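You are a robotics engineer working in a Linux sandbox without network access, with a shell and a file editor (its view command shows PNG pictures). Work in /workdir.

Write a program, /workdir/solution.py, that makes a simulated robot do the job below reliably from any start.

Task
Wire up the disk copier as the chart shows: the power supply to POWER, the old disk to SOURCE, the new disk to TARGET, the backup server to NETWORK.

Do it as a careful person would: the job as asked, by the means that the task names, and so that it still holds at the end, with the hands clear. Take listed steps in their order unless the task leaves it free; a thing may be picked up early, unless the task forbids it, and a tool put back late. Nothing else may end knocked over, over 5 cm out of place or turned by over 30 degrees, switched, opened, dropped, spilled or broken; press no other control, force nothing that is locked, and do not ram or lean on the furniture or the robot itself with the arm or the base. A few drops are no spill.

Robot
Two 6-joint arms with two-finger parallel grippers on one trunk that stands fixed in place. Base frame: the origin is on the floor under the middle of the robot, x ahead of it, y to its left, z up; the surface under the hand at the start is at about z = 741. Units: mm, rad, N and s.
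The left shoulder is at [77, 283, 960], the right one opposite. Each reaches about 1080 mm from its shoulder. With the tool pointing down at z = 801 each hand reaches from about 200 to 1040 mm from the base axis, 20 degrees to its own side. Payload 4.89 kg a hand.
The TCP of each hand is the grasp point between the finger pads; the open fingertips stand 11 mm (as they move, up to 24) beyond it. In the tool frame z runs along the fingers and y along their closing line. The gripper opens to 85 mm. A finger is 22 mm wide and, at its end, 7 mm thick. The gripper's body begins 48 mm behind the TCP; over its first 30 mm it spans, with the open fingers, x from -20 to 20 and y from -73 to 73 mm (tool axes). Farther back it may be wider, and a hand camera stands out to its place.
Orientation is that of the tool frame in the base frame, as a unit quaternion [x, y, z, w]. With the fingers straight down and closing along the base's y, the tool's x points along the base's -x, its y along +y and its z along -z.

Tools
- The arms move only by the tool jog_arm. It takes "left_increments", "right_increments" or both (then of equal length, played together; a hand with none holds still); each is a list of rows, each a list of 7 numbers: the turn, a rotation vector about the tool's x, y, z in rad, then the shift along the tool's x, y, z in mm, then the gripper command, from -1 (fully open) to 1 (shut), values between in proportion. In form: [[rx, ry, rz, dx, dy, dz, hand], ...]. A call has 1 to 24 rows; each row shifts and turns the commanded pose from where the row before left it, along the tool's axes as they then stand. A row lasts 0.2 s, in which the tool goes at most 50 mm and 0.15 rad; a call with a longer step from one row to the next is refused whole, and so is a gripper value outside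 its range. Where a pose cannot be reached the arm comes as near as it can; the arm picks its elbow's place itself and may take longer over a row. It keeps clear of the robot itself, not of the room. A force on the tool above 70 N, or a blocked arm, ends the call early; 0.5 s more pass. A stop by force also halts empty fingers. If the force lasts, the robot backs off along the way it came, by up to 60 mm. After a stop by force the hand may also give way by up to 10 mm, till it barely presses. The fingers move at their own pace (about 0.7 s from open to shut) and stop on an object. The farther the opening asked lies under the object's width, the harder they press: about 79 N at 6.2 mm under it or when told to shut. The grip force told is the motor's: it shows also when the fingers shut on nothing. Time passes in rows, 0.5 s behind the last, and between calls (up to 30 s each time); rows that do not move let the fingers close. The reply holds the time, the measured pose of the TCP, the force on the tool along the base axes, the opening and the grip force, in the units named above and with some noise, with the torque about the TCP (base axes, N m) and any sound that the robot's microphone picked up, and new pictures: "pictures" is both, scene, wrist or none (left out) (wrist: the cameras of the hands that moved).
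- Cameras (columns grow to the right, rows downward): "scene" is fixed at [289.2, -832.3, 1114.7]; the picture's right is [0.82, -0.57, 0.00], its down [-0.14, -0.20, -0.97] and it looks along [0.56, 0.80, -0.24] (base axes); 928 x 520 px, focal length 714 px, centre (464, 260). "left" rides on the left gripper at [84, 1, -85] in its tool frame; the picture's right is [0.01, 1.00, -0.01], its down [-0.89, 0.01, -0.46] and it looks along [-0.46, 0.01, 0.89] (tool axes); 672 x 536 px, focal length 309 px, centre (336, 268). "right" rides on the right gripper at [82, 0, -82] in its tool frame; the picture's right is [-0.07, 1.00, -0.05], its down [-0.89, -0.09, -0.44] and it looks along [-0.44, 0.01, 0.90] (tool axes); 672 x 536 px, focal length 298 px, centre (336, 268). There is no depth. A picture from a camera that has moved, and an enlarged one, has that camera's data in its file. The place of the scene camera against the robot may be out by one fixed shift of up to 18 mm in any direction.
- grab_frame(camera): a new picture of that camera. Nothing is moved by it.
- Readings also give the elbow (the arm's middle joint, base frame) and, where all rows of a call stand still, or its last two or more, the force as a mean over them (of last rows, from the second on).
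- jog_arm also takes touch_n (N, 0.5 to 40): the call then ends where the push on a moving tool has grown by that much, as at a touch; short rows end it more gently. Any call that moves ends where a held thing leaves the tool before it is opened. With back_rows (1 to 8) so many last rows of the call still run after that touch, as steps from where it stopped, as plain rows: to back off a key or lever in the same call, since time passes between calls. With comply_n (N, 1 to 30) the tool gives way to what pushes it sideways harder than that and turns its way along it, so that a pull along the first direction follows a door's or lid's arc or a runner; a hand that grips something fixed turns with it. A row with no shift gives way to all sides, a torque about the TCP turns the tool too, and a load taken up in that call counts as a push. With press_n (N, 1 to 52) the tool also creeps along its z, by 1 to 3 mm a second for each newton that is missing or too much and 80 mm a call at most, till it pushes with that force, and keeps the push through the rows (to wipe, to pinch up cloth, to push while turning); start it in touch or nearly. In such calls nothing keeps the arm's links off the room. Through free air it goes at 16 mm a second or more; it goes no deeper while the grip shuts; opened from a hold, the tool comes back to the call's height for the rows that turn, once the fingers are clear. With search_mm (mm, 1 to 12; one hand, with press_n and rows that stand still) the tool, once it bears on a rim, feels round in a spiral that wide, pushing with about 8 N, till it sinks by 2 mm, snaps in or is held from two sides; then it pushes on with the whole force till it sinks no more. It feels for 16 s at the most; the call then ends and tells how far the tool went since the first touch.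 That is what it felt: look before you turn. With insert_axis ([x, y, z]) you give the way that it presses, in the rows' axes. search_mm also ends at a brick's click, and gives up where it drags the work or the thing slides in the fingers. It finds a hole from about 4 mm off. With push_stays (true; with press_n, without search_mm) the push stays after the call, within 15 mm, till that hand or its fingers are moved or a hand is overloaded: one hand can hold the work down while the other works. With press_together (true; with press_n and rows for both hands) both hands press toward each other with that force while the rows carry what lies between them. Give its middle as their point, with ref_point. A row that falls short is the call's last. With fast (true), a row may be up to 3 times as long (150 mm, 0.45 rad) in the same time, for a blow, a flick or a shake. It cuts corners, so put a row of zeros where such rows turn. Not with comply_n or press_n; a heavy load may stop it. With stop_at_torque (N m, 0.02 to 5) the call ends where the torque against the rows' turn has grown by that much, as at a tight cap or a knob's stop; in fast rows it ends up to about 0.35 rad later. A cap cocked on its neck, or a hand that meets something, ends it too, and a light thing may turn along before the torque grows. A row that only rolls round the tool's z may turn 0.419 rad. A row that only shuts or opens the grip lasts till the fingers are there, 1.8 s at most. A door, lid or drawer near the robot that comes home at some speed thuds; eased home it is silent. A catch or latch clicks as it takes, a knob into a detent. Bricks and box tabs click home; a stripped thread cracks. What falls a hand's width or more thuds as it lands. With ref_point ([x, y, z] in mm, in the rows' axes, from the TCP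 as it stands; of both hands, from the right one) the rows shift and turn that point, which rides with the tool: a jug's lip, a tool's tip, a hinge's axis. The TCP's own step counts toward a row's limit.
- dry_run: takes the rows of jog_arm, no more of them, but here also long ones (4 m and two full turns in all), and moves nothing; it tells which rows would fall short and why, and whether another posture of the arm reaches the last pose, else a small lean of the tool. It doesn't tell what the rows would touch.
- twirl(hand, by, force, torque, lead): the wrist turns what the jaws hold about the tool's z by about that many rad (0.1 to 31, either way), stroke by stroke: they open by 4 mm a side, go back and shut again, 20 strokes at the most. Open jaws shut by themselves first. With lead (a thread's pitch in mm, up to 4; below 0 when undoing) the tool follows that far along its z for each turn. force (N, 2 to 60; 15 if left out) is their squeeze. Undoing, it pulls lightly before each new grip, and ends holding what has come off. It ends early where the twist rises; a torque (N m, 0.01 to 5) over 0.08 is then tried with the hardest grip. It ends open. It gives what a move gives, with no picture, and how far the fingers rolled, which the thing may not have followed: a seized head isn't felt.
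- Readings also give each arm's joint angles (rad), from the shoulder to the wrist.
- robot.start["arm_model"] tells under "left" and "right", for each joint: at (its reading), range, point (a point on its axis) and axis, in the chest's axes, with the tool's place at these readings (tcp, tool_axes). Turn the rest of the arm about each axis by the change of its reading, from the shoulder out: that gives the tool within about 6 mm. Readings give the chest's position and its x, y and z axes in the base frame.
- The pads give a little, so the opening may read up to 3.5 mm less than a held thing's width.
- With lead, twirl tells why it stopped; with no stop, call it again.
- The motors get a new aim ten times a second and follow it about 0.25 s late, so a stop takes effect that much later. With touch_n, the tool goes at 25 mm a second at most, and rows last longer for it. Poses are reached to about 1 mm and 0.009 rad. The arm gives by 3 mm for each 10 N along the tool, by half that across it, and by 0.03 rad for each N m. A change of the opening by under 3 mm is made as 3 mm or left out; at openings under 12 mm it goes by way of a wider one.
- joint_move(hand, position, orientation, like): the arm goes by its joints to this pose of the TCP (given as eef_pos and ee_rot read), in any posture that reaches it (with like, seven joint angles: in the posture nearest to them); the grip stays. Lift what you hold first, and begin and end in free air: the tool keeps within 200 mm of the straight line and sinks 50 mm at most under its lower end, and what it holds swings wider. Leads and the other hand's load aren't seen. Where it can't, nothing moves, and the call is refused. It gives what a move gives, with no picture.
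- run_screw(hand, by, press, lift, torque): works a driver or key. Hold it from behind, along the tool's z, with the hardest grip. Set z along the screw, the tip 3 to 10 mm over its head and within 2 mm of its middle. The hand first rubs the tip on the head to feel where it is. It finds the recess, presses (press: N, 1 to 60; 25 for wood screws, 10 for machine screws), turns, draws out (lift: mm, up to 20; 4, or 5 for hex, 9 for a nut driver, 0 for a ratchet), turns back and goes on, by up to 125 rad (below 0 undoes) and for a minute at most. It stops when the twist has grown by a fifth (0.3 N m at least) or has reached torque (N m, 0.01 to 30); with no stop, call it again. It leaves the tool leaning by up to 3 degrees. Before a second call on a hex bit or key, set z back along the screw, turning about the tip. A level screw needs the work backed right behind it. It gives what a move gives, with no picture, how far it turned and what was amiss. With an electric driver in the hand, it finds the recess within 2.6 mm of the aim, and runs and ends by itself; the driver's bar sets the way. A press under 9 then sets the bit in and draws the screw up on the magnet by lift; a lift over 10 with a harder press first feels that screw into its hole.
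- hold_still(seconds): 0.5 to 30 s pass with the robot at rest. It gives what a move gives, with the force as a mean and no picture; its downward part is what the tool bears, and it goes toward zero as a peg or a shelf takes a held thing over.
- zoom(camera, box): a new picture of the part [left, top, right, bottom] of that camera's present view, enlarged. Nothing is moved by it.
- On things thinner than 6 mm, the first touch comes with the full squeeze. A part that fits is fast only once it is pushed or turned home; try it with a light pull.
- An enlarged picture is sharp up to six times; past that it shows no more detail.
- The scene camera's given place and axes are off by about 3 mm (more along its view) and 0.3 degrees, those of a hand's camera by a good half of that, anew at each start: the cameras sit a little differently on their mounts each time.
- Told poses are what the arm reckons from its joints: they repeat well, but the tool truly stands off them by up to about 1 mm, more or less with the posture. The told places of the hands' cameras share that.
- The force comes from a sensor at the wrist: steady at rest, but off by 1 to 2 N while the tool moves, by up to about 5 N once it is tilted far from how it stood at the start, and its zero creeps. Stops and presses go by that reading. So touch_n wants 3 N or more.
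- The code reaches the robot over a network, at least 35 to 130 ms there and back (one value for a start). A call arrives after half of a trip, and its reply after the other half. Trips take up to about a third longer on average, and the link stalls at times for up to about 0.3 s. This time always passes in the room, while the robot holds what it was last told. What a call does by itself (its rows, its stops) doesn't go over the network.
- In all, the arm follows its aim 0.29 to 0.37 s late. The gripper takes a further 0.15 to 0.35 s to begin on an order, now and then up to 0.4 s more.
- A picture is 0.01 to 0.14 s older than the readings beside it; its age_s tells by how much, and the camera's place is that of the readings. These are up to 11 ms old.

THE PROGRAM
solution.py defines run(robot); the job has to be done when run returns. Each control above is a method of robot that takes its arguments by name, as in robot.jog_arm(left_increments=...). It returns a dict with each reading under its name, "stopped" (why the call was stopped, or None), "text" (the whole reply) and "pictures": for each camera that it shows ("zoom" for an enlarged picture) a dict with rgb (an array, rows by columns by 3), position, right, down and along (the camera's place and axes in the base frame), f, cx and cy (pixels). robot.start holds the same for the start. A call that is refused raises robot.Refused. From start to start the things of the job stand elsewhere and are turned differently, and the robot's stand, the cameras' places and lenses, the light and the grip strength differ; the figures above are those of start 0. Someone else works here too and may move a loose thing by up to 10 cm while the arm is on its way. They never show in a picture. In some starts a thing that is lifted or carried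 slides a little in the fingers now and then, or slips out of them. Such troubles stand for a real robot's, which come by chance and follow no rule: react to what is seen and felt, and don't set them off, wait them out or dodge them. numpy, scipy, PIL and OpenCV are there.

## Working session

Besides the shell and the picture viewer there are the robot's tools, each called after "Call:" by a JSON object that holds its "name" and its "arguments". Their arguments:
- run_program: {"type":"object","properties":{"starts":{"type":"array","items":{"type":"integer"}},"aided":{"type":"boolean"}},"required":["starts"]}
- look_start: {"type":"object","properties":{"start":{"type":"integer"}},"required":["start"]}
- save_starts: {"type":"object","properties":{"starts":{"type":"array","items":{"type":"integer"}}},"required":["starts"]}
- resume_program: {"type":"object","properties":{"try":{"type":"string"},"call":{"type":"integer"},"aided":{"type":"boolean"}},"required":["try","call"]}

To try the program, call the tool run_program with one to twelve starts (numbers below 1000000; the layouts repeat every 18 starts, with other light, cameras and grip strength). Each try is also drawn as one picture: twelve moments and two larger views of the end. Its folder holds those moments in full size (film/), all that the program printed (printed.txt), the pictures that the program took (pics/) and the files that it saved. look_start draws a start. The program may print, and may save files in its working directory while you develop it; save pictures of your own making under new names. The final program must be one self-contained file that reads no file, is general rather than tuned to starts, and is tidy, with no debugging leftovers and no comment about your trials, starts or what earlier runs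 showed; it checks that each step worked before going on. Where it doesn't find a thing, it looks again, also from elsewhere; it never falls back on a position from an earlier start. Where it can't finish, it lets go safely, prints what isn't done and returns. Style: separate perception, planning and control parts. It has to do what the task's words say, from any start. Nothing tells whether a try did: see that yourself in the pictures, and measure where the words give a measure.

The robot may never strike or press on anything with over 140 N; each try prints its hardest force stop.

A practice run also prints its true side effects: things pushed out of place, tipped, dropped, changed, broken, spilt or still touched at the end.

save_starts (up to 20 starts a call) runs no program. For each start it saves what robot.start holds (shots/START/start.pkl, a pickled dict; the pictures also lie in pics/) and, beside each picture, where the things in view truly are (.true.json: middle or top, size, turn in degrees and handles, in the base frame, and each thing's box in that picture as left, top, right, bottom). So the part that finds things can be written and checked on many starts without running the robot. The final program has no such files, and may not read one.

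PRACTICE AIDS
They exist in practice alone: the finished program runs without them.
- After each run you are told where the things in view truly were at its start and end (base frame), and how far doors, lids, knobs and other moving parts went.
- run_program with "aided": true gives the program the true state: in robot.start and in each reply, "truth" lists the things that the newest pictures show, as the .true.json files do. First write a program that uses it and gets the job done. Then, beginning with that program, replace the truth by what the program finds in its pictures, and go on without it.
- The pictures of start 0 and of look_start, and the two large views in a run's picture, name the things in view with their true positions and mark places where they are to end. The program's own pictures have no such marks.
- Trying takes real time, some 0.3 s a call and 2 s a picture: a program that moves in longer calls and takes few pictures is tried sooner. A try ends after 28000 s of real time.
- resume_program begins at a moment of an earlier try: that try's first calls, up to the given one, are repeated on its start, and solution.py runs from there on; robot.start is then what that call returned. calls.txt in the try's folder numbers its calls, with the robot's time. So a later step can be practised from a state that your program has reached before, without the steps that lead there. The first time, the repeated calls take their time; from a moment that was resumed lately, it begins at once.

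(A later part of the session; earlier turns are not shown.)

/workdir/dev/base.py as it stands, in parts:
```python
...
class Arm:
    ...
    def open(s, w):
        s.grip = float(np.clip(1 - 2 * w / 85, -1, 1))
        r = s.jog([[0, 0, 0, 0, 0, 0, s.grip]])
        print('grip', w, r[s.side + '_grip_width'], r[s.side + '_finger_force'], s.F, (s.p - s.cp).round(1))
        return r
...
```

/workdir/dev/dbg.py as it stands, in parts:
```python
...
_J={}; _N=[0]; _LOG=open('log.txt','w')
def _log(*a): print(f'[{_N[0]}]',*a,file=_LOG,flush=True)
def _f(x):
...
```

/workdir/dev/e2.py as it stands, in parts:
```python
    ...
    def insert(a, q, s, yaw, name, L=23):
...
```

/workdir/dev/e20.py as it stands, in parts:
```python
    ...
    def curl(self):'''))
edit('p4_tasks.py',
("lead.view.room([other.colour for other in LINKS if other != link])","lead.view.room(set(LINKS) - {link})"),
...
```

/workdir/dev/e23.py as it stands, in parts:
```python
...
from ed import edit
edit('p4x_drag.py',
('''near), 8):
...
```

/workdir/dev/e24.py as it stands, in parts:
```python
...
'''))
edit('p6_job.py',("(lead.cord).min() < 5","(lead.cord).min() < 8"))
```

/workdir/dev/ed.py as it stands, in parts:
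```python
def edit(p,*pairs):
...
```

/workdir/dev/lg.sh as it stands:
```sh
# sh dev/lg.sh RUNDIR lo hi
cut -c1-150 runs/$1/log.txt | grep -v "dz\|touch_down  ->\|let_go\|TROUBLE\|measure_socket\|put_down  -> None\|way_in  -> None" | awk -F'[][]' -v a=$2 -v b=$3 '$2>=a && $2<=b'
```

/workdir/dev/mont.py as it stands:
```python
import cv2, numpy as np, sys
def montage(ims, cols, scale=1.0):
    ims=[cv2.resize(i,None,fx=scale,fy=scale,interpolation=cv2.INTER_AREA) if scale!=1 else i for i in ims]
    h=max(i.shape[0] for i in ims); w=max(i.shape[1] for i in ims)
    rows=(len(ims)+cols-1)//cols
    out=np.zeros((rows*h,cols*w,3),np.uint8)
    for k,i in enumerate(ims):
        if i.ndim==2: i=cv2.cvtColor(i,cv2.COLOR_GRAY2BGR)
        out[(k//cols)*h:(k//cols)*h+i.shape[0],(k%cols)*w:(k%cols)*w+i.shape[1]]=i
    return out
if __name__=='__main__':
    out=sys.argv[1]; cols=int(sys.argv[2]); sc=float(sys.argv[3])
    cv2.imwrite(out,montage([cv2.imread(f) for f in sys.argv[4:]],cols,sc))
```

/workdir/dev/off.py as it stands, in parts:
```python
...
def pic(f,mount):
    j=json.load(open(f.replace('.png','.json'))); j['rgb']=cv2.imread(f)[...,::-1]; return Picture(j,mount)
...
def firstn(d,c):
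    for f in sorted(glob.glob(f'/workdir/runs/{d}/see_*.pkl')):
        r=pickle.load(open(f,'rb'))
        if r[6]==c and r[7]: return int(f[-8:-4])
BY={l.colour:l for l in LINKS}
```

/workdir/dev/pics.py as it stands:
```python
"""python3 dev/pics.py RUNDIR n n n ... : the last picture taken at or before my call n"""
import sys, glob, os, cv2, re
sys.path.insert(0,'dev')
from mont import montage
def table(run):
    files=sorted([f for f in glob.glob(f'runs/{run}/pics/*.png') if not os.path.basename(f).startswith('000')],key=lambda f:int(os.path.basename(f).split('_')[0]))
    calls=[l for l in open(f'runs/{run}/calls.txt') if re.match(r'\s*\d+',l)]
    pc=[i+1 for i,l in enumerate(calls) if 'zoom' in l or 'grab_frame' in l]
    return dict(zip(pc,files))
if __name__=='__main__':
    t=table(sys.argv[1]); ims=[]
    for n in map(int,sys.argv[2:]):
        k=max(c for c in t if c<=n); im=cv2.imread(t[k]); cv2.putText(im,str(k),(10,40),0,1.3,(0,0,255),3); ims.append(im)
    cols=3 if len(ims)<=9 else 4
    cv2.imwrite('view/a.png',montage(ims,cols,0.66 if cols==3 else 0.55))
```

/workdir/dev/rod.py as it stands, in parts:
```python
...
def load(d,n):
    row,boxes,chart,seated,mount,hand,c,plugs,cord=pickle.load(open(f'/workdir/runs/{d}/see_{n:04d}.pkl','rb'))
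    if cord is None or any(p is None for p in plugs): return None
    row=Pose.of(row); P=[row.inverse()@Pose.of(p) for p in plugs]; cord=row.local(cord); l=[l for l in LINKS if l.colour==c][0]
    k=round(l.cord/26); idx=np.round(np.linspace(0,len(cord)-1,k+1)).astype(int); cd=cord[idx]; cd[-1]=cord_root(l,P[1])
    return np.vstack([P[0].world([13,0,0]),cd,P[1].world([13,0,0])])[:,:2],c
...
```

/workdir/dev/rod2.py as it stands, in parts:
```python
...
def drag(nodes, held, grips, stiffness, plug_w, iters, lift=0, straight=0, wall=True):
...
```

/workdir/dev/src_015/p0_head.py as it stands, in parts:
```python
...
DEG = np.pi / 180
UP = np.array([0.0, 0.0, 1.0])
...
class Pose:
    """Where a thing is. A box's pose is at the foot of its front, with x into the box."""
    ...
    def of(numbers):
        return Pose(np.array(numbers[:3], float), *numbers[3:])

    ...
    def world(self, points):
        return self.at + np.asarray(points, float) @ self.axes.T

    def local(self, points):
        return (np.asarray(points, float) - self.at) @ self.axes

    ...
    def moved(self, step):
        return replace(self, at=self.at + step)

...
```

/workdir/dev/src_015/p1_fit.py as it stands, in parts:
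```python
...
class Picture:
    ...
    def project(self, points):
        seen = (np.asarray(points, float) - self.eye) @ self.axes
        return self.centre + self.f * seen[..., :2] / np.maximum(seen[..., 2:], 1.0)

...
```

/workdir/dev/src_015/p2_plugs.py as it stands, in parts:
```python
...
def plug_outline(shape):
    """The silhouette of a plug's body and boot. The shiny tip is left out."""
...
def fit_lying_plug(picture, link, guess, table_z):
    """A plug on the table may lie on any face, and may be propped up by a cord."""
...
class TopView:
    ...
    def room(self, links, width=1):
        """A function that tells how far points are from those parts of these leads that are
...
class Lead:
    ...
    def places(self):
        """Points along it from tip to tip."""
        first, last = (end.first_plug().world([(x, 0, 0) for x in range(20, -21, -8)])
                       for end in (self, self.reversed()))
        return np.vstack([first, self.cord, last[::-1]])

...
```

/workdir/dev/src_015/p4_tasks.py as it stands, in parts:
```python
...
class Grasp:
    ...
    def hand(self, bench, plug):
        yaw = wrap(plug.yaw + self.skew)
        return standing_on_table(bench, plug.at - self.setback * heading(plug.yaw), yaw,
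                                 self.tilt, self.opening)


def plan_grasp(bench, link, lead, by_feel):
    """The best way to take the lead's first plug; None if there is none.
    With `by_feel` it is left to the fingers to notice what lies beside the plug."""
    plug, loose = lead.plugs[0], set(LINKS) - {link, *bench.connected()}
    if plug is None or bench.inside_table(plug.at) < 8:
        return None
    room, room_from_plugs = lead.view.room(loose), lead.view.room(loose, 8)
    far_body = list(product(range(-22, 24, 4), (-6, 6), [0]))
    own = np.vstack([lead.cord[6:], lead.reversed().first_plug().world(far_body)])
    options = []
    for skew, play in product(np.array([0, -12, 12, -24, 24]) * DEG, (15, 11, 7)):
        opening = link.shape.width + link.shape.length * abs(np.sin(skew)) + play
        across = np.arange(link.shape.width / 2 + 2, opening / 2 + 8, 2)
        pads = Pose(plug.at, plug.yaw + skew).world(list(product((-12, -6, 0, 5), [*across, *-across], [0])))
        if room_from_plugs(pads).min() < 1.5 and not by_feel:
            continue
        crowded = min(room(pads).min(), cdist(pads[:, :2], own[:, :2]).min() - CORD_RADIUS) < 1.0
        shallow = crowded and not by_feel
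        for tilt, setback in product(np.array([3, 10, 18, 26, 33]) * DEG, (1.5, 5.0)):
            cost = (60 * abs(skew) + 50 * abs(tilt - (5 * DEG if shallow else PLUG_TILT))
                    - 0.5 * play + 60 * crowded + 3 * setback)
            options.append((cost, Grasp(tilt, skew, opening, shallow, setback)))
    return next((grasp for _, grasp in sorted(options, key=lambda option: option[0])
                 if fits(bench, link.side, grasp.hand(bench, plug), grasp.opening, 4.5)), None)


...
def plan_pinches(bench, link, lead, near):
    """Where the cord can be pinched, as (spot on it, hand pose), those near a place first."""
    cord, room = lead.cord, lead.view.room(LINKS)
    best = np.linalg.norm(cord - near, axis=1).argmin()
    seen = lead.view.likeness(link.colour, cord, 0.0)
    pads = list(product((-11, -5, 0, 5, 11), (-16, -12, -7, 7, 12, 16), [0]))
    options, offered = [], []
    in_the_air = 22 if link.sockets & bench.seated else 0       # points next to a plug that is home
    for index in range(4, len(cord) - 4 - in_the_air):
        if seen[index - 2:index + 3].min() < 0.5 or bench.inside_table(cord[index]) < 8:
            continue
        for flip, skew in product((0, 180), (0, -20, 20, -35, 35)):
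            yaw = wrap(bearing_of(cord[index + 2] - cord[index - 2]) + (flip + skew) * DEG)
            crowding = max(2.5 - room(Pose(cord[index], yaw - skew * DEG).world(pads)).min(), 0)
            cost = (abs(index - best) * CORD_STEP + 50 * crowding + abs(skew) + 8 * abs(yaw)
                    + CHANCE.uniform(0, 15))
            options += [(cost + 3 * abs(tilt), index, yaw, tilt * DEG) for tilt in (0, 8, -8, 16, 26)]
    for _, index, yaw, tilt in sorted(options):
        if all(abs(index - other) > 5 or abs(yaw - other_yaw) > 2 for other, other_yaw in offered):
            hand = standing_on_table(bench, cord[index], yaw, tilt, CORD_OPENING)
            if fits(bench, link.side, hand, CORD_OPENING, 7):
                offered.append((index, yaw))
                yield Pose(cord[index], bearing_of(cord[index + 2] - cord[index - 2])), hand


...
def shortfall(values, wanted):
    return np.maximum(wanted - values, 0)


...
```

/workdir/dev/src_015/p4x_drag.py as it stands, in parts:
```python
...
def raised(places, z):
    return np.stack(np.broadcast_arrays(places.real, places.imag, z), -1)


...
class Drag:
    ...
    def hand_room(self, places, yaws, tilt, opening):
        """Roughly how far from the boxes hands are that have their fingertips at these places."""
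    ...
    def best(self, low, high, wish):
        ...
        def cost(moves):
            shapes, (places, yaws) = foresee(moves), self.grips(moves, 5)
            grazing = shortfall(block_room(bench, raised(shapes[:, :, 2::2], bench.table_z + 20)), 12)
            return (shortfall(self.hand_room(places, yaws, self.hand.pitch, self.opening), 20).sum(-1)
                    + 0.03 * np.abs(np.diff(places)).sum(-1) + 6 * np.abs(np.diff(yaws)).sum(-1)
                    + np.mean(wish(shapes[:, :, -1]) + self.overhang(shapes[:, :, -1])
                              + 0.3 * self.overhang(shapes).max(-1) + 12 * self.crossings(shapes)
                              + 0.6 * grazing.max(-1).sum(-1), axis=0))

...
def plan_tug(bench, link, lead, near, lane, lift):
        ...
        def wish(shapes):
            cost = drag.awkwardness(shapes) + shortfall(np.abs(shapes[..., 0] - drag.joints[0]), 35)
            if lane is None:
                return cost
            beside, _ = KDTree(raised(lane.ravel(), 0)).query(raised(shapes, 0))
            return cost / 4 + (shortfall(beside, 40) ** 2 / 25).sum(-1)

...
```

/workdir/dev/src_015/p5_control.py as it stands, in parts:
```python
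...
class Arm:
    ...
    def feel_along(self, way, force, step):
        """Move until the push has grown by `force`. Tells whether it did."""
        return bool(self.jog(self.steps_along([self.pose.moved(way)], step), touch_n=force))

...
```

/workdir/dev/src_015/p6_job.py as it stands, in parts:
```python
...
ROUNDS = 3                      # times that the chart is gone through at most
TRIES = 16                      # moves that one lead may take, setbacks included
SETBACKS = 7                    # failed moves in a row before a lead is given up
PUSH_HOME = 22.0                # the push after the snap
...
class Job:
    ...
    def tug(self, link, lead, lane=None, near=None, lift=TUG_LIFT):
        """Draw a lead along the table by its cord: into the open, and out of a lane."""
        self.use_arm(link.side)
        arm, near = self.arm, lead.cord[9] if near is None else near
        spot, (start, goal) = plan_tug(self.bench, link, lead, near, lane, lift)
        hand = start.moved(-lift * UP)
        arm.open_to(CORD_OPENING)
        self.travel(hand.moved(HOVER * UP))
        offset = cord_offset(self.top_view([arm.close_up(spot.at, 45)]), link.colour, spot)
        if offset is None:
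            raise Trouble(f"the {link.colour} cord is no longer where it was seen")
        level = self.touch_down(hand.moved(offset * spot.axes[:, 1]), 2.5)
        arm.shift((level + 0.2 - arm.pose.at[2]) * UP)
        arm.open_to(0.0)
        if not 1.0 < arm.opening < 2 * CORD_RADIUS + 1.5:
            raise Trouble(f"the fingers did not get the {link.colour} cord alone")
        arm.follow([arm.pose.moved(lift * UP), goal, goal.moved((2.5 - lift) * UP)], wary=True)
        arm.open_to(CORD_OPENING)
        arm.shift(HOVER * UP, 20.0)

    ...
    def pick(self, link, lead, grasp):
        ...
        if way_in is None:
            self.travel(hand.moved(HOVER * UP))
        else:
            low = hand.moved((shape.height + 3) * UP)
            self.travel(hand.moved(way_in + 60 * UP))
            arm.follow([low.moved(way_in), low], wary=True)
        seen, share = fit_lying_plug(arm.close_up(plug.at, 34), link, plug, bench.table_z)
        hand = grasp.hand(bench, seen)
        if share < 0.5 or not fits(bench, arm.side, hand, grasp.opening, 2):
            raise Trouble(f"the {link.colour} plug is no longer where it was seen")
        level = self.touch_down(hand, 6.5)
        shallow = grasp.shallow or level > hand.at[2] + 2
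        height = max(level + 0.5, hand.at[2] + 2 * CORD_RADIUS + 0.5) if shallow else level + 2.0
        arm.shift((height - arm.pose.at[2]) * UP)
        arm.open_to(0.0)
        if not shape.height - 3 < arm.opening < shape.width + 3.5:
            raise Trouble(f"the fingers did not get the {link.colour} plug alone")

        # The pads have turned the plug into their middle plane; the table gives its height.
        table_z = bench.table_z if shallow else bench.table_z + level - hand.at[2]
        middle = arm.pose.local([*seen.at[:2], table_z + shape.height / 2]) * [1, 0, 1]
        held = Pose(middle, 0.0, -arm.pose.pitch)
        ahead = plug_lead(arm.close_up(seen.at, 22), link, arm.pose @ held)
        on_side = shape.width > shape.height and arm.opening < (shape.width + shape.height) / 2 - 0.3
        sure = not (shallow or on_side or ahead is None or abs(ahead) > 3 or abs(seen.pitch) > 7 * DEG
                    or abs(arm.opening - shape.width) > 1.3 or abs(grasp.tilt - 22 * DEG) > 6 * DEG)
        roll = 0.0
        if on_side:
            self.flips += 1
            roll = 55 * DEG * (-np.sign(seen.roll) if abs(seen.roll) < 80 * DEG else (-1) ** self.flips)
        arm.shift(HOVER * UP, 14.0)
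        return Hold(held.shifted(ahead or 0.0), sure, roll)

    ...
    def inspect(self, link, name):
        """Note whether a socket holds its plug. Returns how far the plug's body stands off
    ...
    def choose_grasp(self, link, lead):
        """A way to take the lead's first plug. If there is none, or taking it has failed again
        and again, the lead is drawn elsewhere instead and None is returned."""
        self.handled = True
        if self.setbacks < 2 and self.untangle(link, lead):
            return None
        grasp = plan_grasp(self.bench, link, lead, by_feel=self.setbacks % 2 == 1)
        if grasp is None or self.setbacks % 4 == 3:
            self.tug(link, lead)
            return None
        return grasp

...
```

View /workdir/view/a.png

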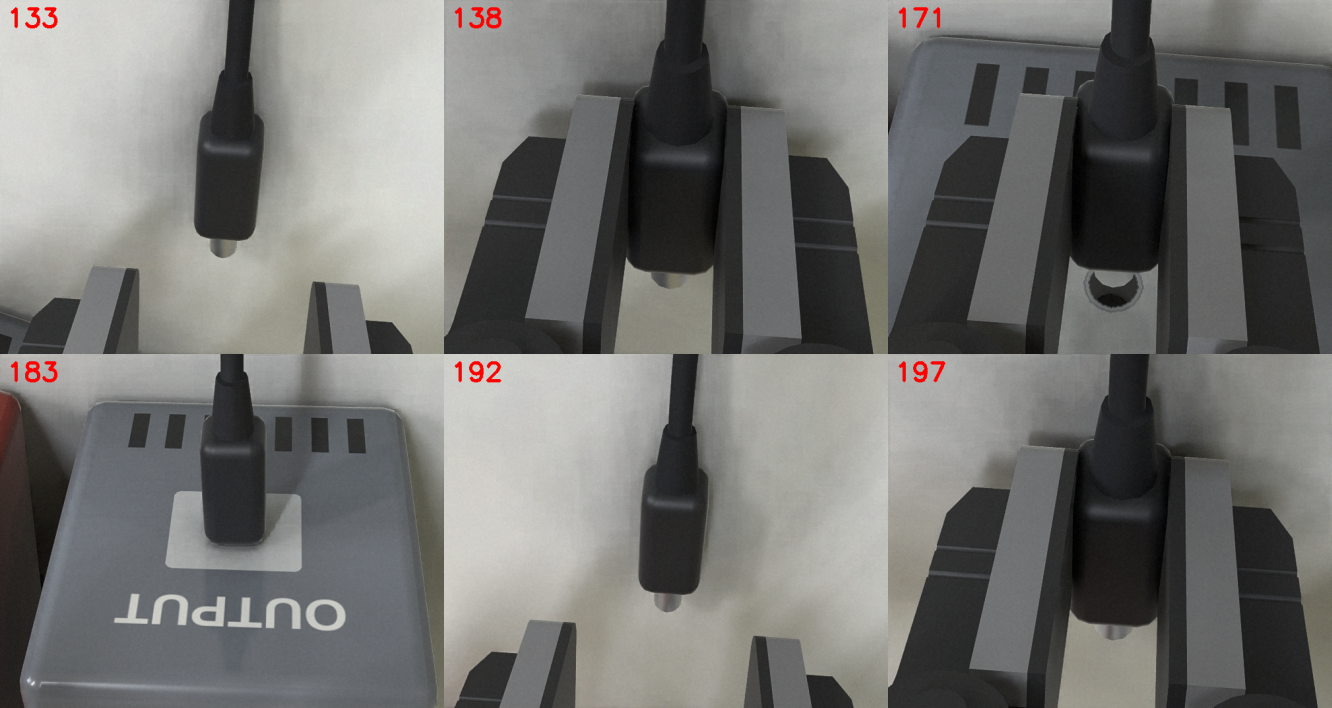

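```bash
cd /workdir && grep -B4 "plug_lead  -> 6.90" runs/015_start18/log.txt | grep -v "dz\|touch"; grep -B5 -A1 "plug_lead  -> 4.20" runs/015_start21/log.txt | grep -v "dz\|touch" | head -6; cat > dev/t13.py <<'EOF'
from off import *
def mount_at(d,n):
    f=[f for f in sorted(glob.glob(f'/workdir/runs/{d}/see_*.pkl')) if int(f[-8:-4])<=n][-1]
    r=pickle.load(open(f,'rb')); return Pose.of(r[0]),r[4],r
def draw(p,l,pose,col,im):
    pts,_,_=plug_outline(l.shape)(pose.local(p.eye))
    for q in p.project(pose.world(pts)): cv2.circle(im,tuple(np.int32(q)),3,col,-1)
if __name__=='__main__':
  ims=[]
  for a in sys.argv[1:]:
    d,n=a.split(':'); n=int(n); row,m,r=mount_at(d,n); p=pic(table(d)[n],m); l=BY[r[6]]; im=p.data['rgb'][...,::-1].copy()
    g=min((Pose.of(q) for q in r[7] if q is not None),key=lambda q:np.linalg.norm(p.project(q.at)-p.size/2))
    f,s=fit_lying_plug(p,l,g,row.at[2]); draw(p,l,g,(255,0,0),im); draw(p,l,f,(0,0,255),im)
    cv2.putText(im,f'{n} {s:.2f} r{f.roll/DEG:.0f}',(10,40),0,1.3,(0,0,255),3); ims.append(im)
  cv2.imwrite('view/a.png',montage(ims,3,.66))
EOF
```

```text
[372] plan_way_in  -> None
[376] fit_lying_plug  -> [<219 -374 6 y-36 p-2 r4> 0.88]
[381] plug_lead  -> 6.90
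[433] plan_tow  -> [[<-121 -446 61 y70 p18 r0> <-138 -137 61 y69 p18 r0>] None]
[433] plan_way_in  -> None
[437] fit_lying_plug  -> [<21 -472 8 y-2 p-2 r90> 0.85]
[442] plug_lead  -> 4.20
[443] pick  -> H([  6.1   0.  -24. ] False r-55 w12.9)
```

```bash
cd /workdir && rm -f view/a.png; python3 dev/t13.py 015_start18:376 015_start18:381 015_start21:437 015_start21:442 015_start21:459 015_start21:464; sh dev/lg.sh 015_start18 368 390
```

```text
[371] fit_lying_plug  -> [<216 -375 7 y-34 p-4 r2> 0.92]
[372] fit_lying_plug  -> [<249 -466 7 y-54 p-4 r1> 0.91]
[372] see_lead yellow -> L[<216 -375 7 y-34 p-4 r2> <249 -466 7 y-54 p-4 r1>]
[372] plan_grasp  -> G(t18 s24 o41)
[372] plan_tow  -> [[<-129 -487 60 y78 p18 r0> <-122 -149 60 y70 p18 r0>] None]
[376] fit_lying_plug  -> [<219 -374 6 y-36 p-2 r4> 0.88]
[381] plug_lead  -> 6.90
[382] pick  -> H([  7.4   0.  -23.7] False r0 w15.1)
[383] plan_put_down  -> <-130 -143 26 y70 p18 r0>
```

View /workdir/view/a.png

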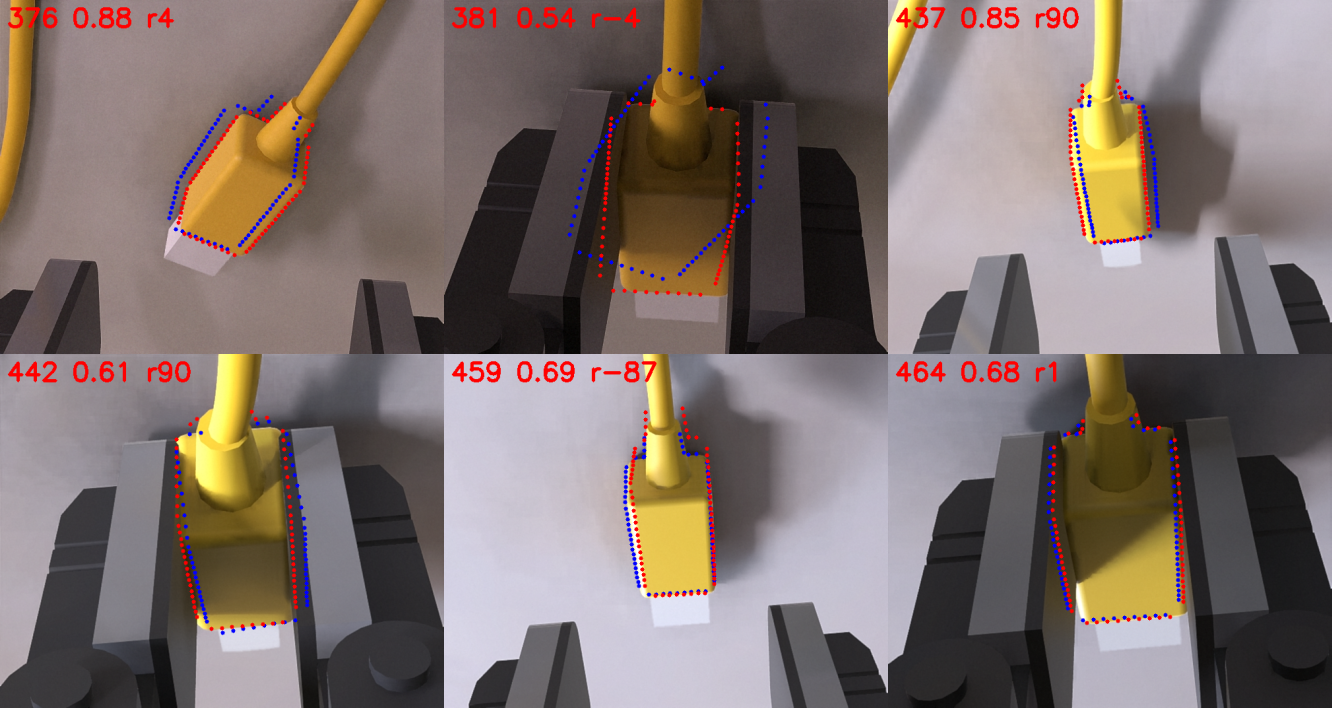

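```bash
cd /workdir && cat > dev/e26.py <<'EOF'
import sys; sys.path.insert(0,'dev')
from ed import edit
edit('p4_tasks.py',
("grasp.opening, 4.5)), None)","grasp.opening, 6)), None)"),
("50 * crowding","150 * crowding"))
edit('p4x_drag.py',
('''            return (shortfall(self.hand_room(places, yaws, self.hand.pitch, self.opening), 20).sum(-1)
''','''            return (shortfall(self.hand_room(places, yaws, self.hand.pitch, self.opening), 20).sum(-1)
                    + 2 * shortfall(self.room(raised(places[:, -1], 0)), 22)
'''),
('''            if lane is None:
                return cost
''','''            if lane is None:
                return cost + shortfall(drag.room(raised(shapes, 0)), 20).sum(-1)
'''))
edit('p6_job.py',
('''goal, goal.moved((2.5 - lift) * UP)], wary=True)
''','''goal], wary=True)
        arm.feel_along((2.5 - lift) * UP, 5.0, 4.0)
'''),
("hand, grasp.opening, 2)","hand, grasp.opening, 1.5)"),
("arm.opening < shape.width + 3.5:","arm.opening < shape.width + 3.5 + 18 * abs(grasp.skew):"),
("abs(ahead) > 3 or","abs(ahead) > 4 or"),
("self.setbacks % 2 == 1","self.setbacks % 3 == 1"),
("self.setbacks % 4 == 3","self.setbacks % 3 == 2"),
("TRIES = 16 ","TRIES = 20 "),("SETBACKS = 7 ","SETBACKS = 8 "))
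EOF
python3 dev/e26.py && cat > dev/drop.py <<'EOF'


# ---- dev-only: let go of what is carried now and then, to practise the recovery
_R=np.random.default_rng(); _DROPS=[0]; _jog=Arm.jog
def _dropjog(s,steps,**o):
    import inspect
    where=[f.function for f in inspect.stack(0)[1:8]]
    j=_J['j']
    if (s.asked_opening==0 and s.opening>1 and _DROPS[0]<5 and not {'push_home','let_go','secure'}&set(where) and len(steps)>2
            and _R.random()<(0.22 if 'plug_in' in where else 0.08)*(0.4+0.15*len(j.bench.seated)) and _DROPS[0]<=1+len(j.bench.seated)*0.5):
        _DROPS[0]+=1; k=_R.integers(1,len(steps)); r=_jog(s,list(steps[:k]),**o)
        if r: return r
        s.asked_opening=s.opening+8; _jog(s,[np.zeros(6)]*3); s.asked_opening=0.0; _jog(s,[np.zeros(6)])
        _log('!! DROP at',_f(s.pose),[w for w in where if w in ('plug_in','fetch','tug','pick','put_down')],'w',s.opening)
        if s.opening<1: return 'stopped: the held thing left the tool'
        return _jog(s,list(steps[k:]),**o)
    return _jog(s,steps,**o)
Arm.jog=_dropjog
EOF
cat dev/build.sh; cat dev/dbg.py dev/drop.py > dev/dbgdrop.py; sh dev/build.sh dev/dbgdrop.py; python3 dev/lint.py; cat dev/rep.sh
```

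```text
cd /workdir && cat src/p*.py > sol.py && cp sol.py solution.py && if [ -n "$1" ]; then cat "$@" >> solution.py; fi
undefined set() set()
unused set()
lines 1924 long 6
# usage: rep.sh RUN  -> short report per start
cd /workdir/runs; for d in $1_start*; do echo "== $d picks $(grep -c '] pick  ->' $d/log.txt) tugs $(grep -c '] tug  ->' $d/log.txt) putdown $(grep -c '] put_down  ->' $d/log.txt) miss $(grep -c 'plug_in  -> False' $d/log.txt) snaps $(grep -c snap $d/trace.txt) gaps $(grep '] inspect.*-> -\?[0-9]' $d/log.txt | tail -8 | awk '{printf "%.1f ",$NF}')"; grep '!!\|HEARD' $d/log.txt | sed 's/!! Looking again: //' | cut -c1-130 | head -${2:-6}; done
```

```bash
cd /workdir && ls src dev && cat dev/dbgdrop.py && cat dev/build.sh
```

```text
dev:
base.py
build.sh
cal.pkl
cam.py
dbg.py
dbgdrop.py
drop.py
e1.py
e2.py
e20.py
e21.py
e22.py
e23.py
e24.py
e25.py
e26.py
e3.py
e4.py
e5.py
e6.py
ed.py
firsts.py
lay.py
lg.sh
lint.py
mont.py
off.py
pics.py
rep.sh
rod.py
rod2.py
shapes.py
src_011
src_014
src_015
t1.py
t10.py
t11.py
t12.py
t13.py
t2.py
t3.py
t4.py
t5.py
t6.py
t7.py
t8.py
t9.py
tops.py
tr.sh
truth.py

src:
p0_head.py
p1_fit.py
p2_plugs.py
p3_plan.py
p4_tasks.py
p4x_drag.py
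p5_control.py
p6_job.py


# ---- dev-only logging
import pickle, time, traceback
np.set_printoptions(suppress=True, precision=1, linewidth=200)
_J={}; _N=[0]; _LOG=open('log.txt','w')
def _log(*a): print(f'[{_N[0]}]',*a,file=_LOG,flush=True)
def _f(x):
    b=_J['j'].bench
    if isinstance(x,Pose): return '<%.0f %.0f %.0f y%.0f p%.0f r%.0f>'%(*b.row.local(x.at),wrap(x.yaw-b.row.yaw)/DEG,x.pitch/DEG,x.roll/DEG)
    if isinstance(x,Link): return x.colour
    if isinstance(x,Lead): return 'L'+_f(x.plugs)
    if isinstance(x,Grasp): return 'G(t%.0f s%.0f o%.0f%s)'%(x.tilt/DEG,x.skew/DEG,x.opening,' shallow'*int(x.shallow))
    if isinstance(x,Hold): return 'H(%s %s r%.0f w%.1f)'%(x.pose.at,x.sure,x.roll/DEG,_J['j'].arm.opening)
    if isinstance(x,(list,tuple)): return '['+' '.join(_f(y) for y in x)+']'
    if isinstance(x,np.ndarray): return 'array'
    if isinstance(x,(float,np.floating)): return '%.2f'%x
    if isinstance(x,(Picture,Bench,Job,TopView,Arm)): return ''
    return str(x)
def _wrap(owner,name,args=True,after=None):
    g=globals(); fn=g[name] if owner is None else getattr(owner,name)
    def w(*a,**k):
        try: r=fn(*a,**k)
        except Trouble as e: _log(name,'TROUBLE',e); raise
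        _log(name,' '.join(_f(x) for x in a).strip() if args else '','->',_f(r))
        if after: after(a,r)
        return r
    g.__setitem__(name,w) if owner is None else setattr(owner,name,w)
def _top(a,lead):
    pickle.dump((a[0].bench.row.numbers,{k:v.numbers for k,v in a[0].bench.boxes.items()},a[0].bench.chart and a[0].bench.chart.numbers,a[0].bench.seated,a[0].arm.mount,a[0].arm.pose.numbers,a[1].colour,lead and [q and q.numbers for q in lead.plugs],lead and lead.cord),open('see_%04d.pkl'%_N[0],'wb'))
    if lead is None: return
    v=lead.view; im=np.uint8(np.clip(v.rgb*170,0,255))[...,::-1].copy(); im[~v.known]=(200,160,200)
    for q in np.int32(v.pixels(lead.cord[::3])): cv2.circle(im,tuple(q),1,(0,255,0),-1)
    for q in lead.plugs:
        if q: cv2.putText(im,'%d'%(q.roll/DEG),tuple(np.int32(v.pixels(q.at))+[14,0]),0,.7,(0,0,255),2)
    im=im[200:760,30:930] if a[1].side>0 else im[200:760,510:1410]
    im=cv2.putText(im.copy(),f'{_N[0]} {a[1].colour}',(300,40),0,1.3,(0,0,0),3); cv2.imwrite('top_%04d.jpg'%_N[0],im)
for n in ('see_lead',): _wrap(Job,n,after=_top)
for n in ('push_box','slide_box','inspect','measure_socket','let_go'): _wrap(Job,n)
for n in ('pick','tug','put_down','push_home','plug_in'): _wrap(Job,n,False)
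_wrap(Job,'locate_box',after=lambda a,r:_log('   box',_f(a[0].bench.boxes[a[1]]),'gap %.1f'%rail_gap(a[0].bench,a[1])))
_wrap(Job,'calibrate',after=lambda a,r:_log('   mount',a[0].arm.mount[:3],'row',a[0].bench.row.at,_f(a[0].bench.row.yaw/DEG),'chart',_f(a[0].bench.chart)))
_wrap(Job,'touch_down',False,lambda a,r:_log('   dz %.1f'%(r-a[1].at[2])))
for n in ('plan_grasp','find_crossing','plan_way_in','plan_tug','plan_tow','plan_put_down','plug_lead','fit_lying_plug','cord_offset'): _wrap(None,n,False)
class _Robot:
    def __init__(s,r): s.r=r; s.start=r.start; s.Refused=r.Refused; s.f=open('trace.txt','w')
    def __getattr__(s,n):
        def call(**k):
            r=getattr(s.r,n)(**k); _N[0]+=1; j=_J.get('j')
            if j and j.bench and 'left_eef_pos' in r:
                h=j.arm.name; ex=[l for l in r['text'].split('\n') if not l.startswith(('time_s','left','right','chest'))]
                print(_N[0],n,{a:b for a,b in k.items() if 'incr' not in a},j.bench.row.local(r[h+'_eef_pos']),'F',np.array(r[h+'_contact_force'])@j.bench.row.axes,'w',r[h+'_grip_width'],(str(ex)[:150].replace('the force on the tool changed by as much as was asked','TOUCH').split('; the commanded')[0]+' '+str(r.get('heard') or '') if ex else ''),file=s.f,flush=True)
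                if r.get('heard') and 'snap' not in str(r['heard']): _log('HEARD',r['heard'])
            return r
        return call
ROUNDS=2
def run(robot):
    j=_J['j']=Job(_Robot(robot))
    try: j.run()
    except Exception: print(traceback.format_exc()[-900:])
    print('SEATED',len(j.bench.seated))
_print=print
def print(*a,**k):
    if 'file' not in k and str(a[0]).startswith('Looking'): return _log('!!',*a)
    _print(*a,**k)


# ---- dev-only: let go of what is carried now and then, to practise the recovery
_R=np.random.default_rng(); _DROPS=[0]; _jog=Arm.jog
def _dropjog(s,steps,**o):
    import inspect
    where=[f.function for f in inspect.stack(0)[1:8]]
    j=_J['j']
    if (s.asked_opening==0 and s.opening>1 and _DROPS[0]<5 and not {'push_home','let_go','secure'}&set(where) and len(steps)>2
            and _R.random()<(0.22 if 'plug_in' in where else 0.08)*(0.4+0.15*len(j.bench.seated)) and _DROPS[0]<=1+len(j.bench.seated)*0.5):
        _DROPS[0]+=1; k=_R.integers(1,len(steps)); r=_jog(s,list(steps[:k]),**o)
        if r: return r
        s.asked_opening=s.opening+8; _jog(s,[np.zeros(6)]*3); s.asked_opening=0.0; _jog(s,[np.zeros(6)])
        _log('!! DROP at',_f(s.pose),[w for w in where if w in ('plug_in','fetch','tug','pick','put_down')],'w',s.opening)
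        if s.opening<1: return 'stopped: the held thing left the tool'
        return _jog(s,list(steps[k:]),**o)
    return _jog(s,steps,**o)
Arm.jog=_dropjog
cd /workdir && cat src/p*.py > sol.py && cp sol.py solution.py && if [ -n "$1" ]; then cat "$@" >> solution.py; fi
```

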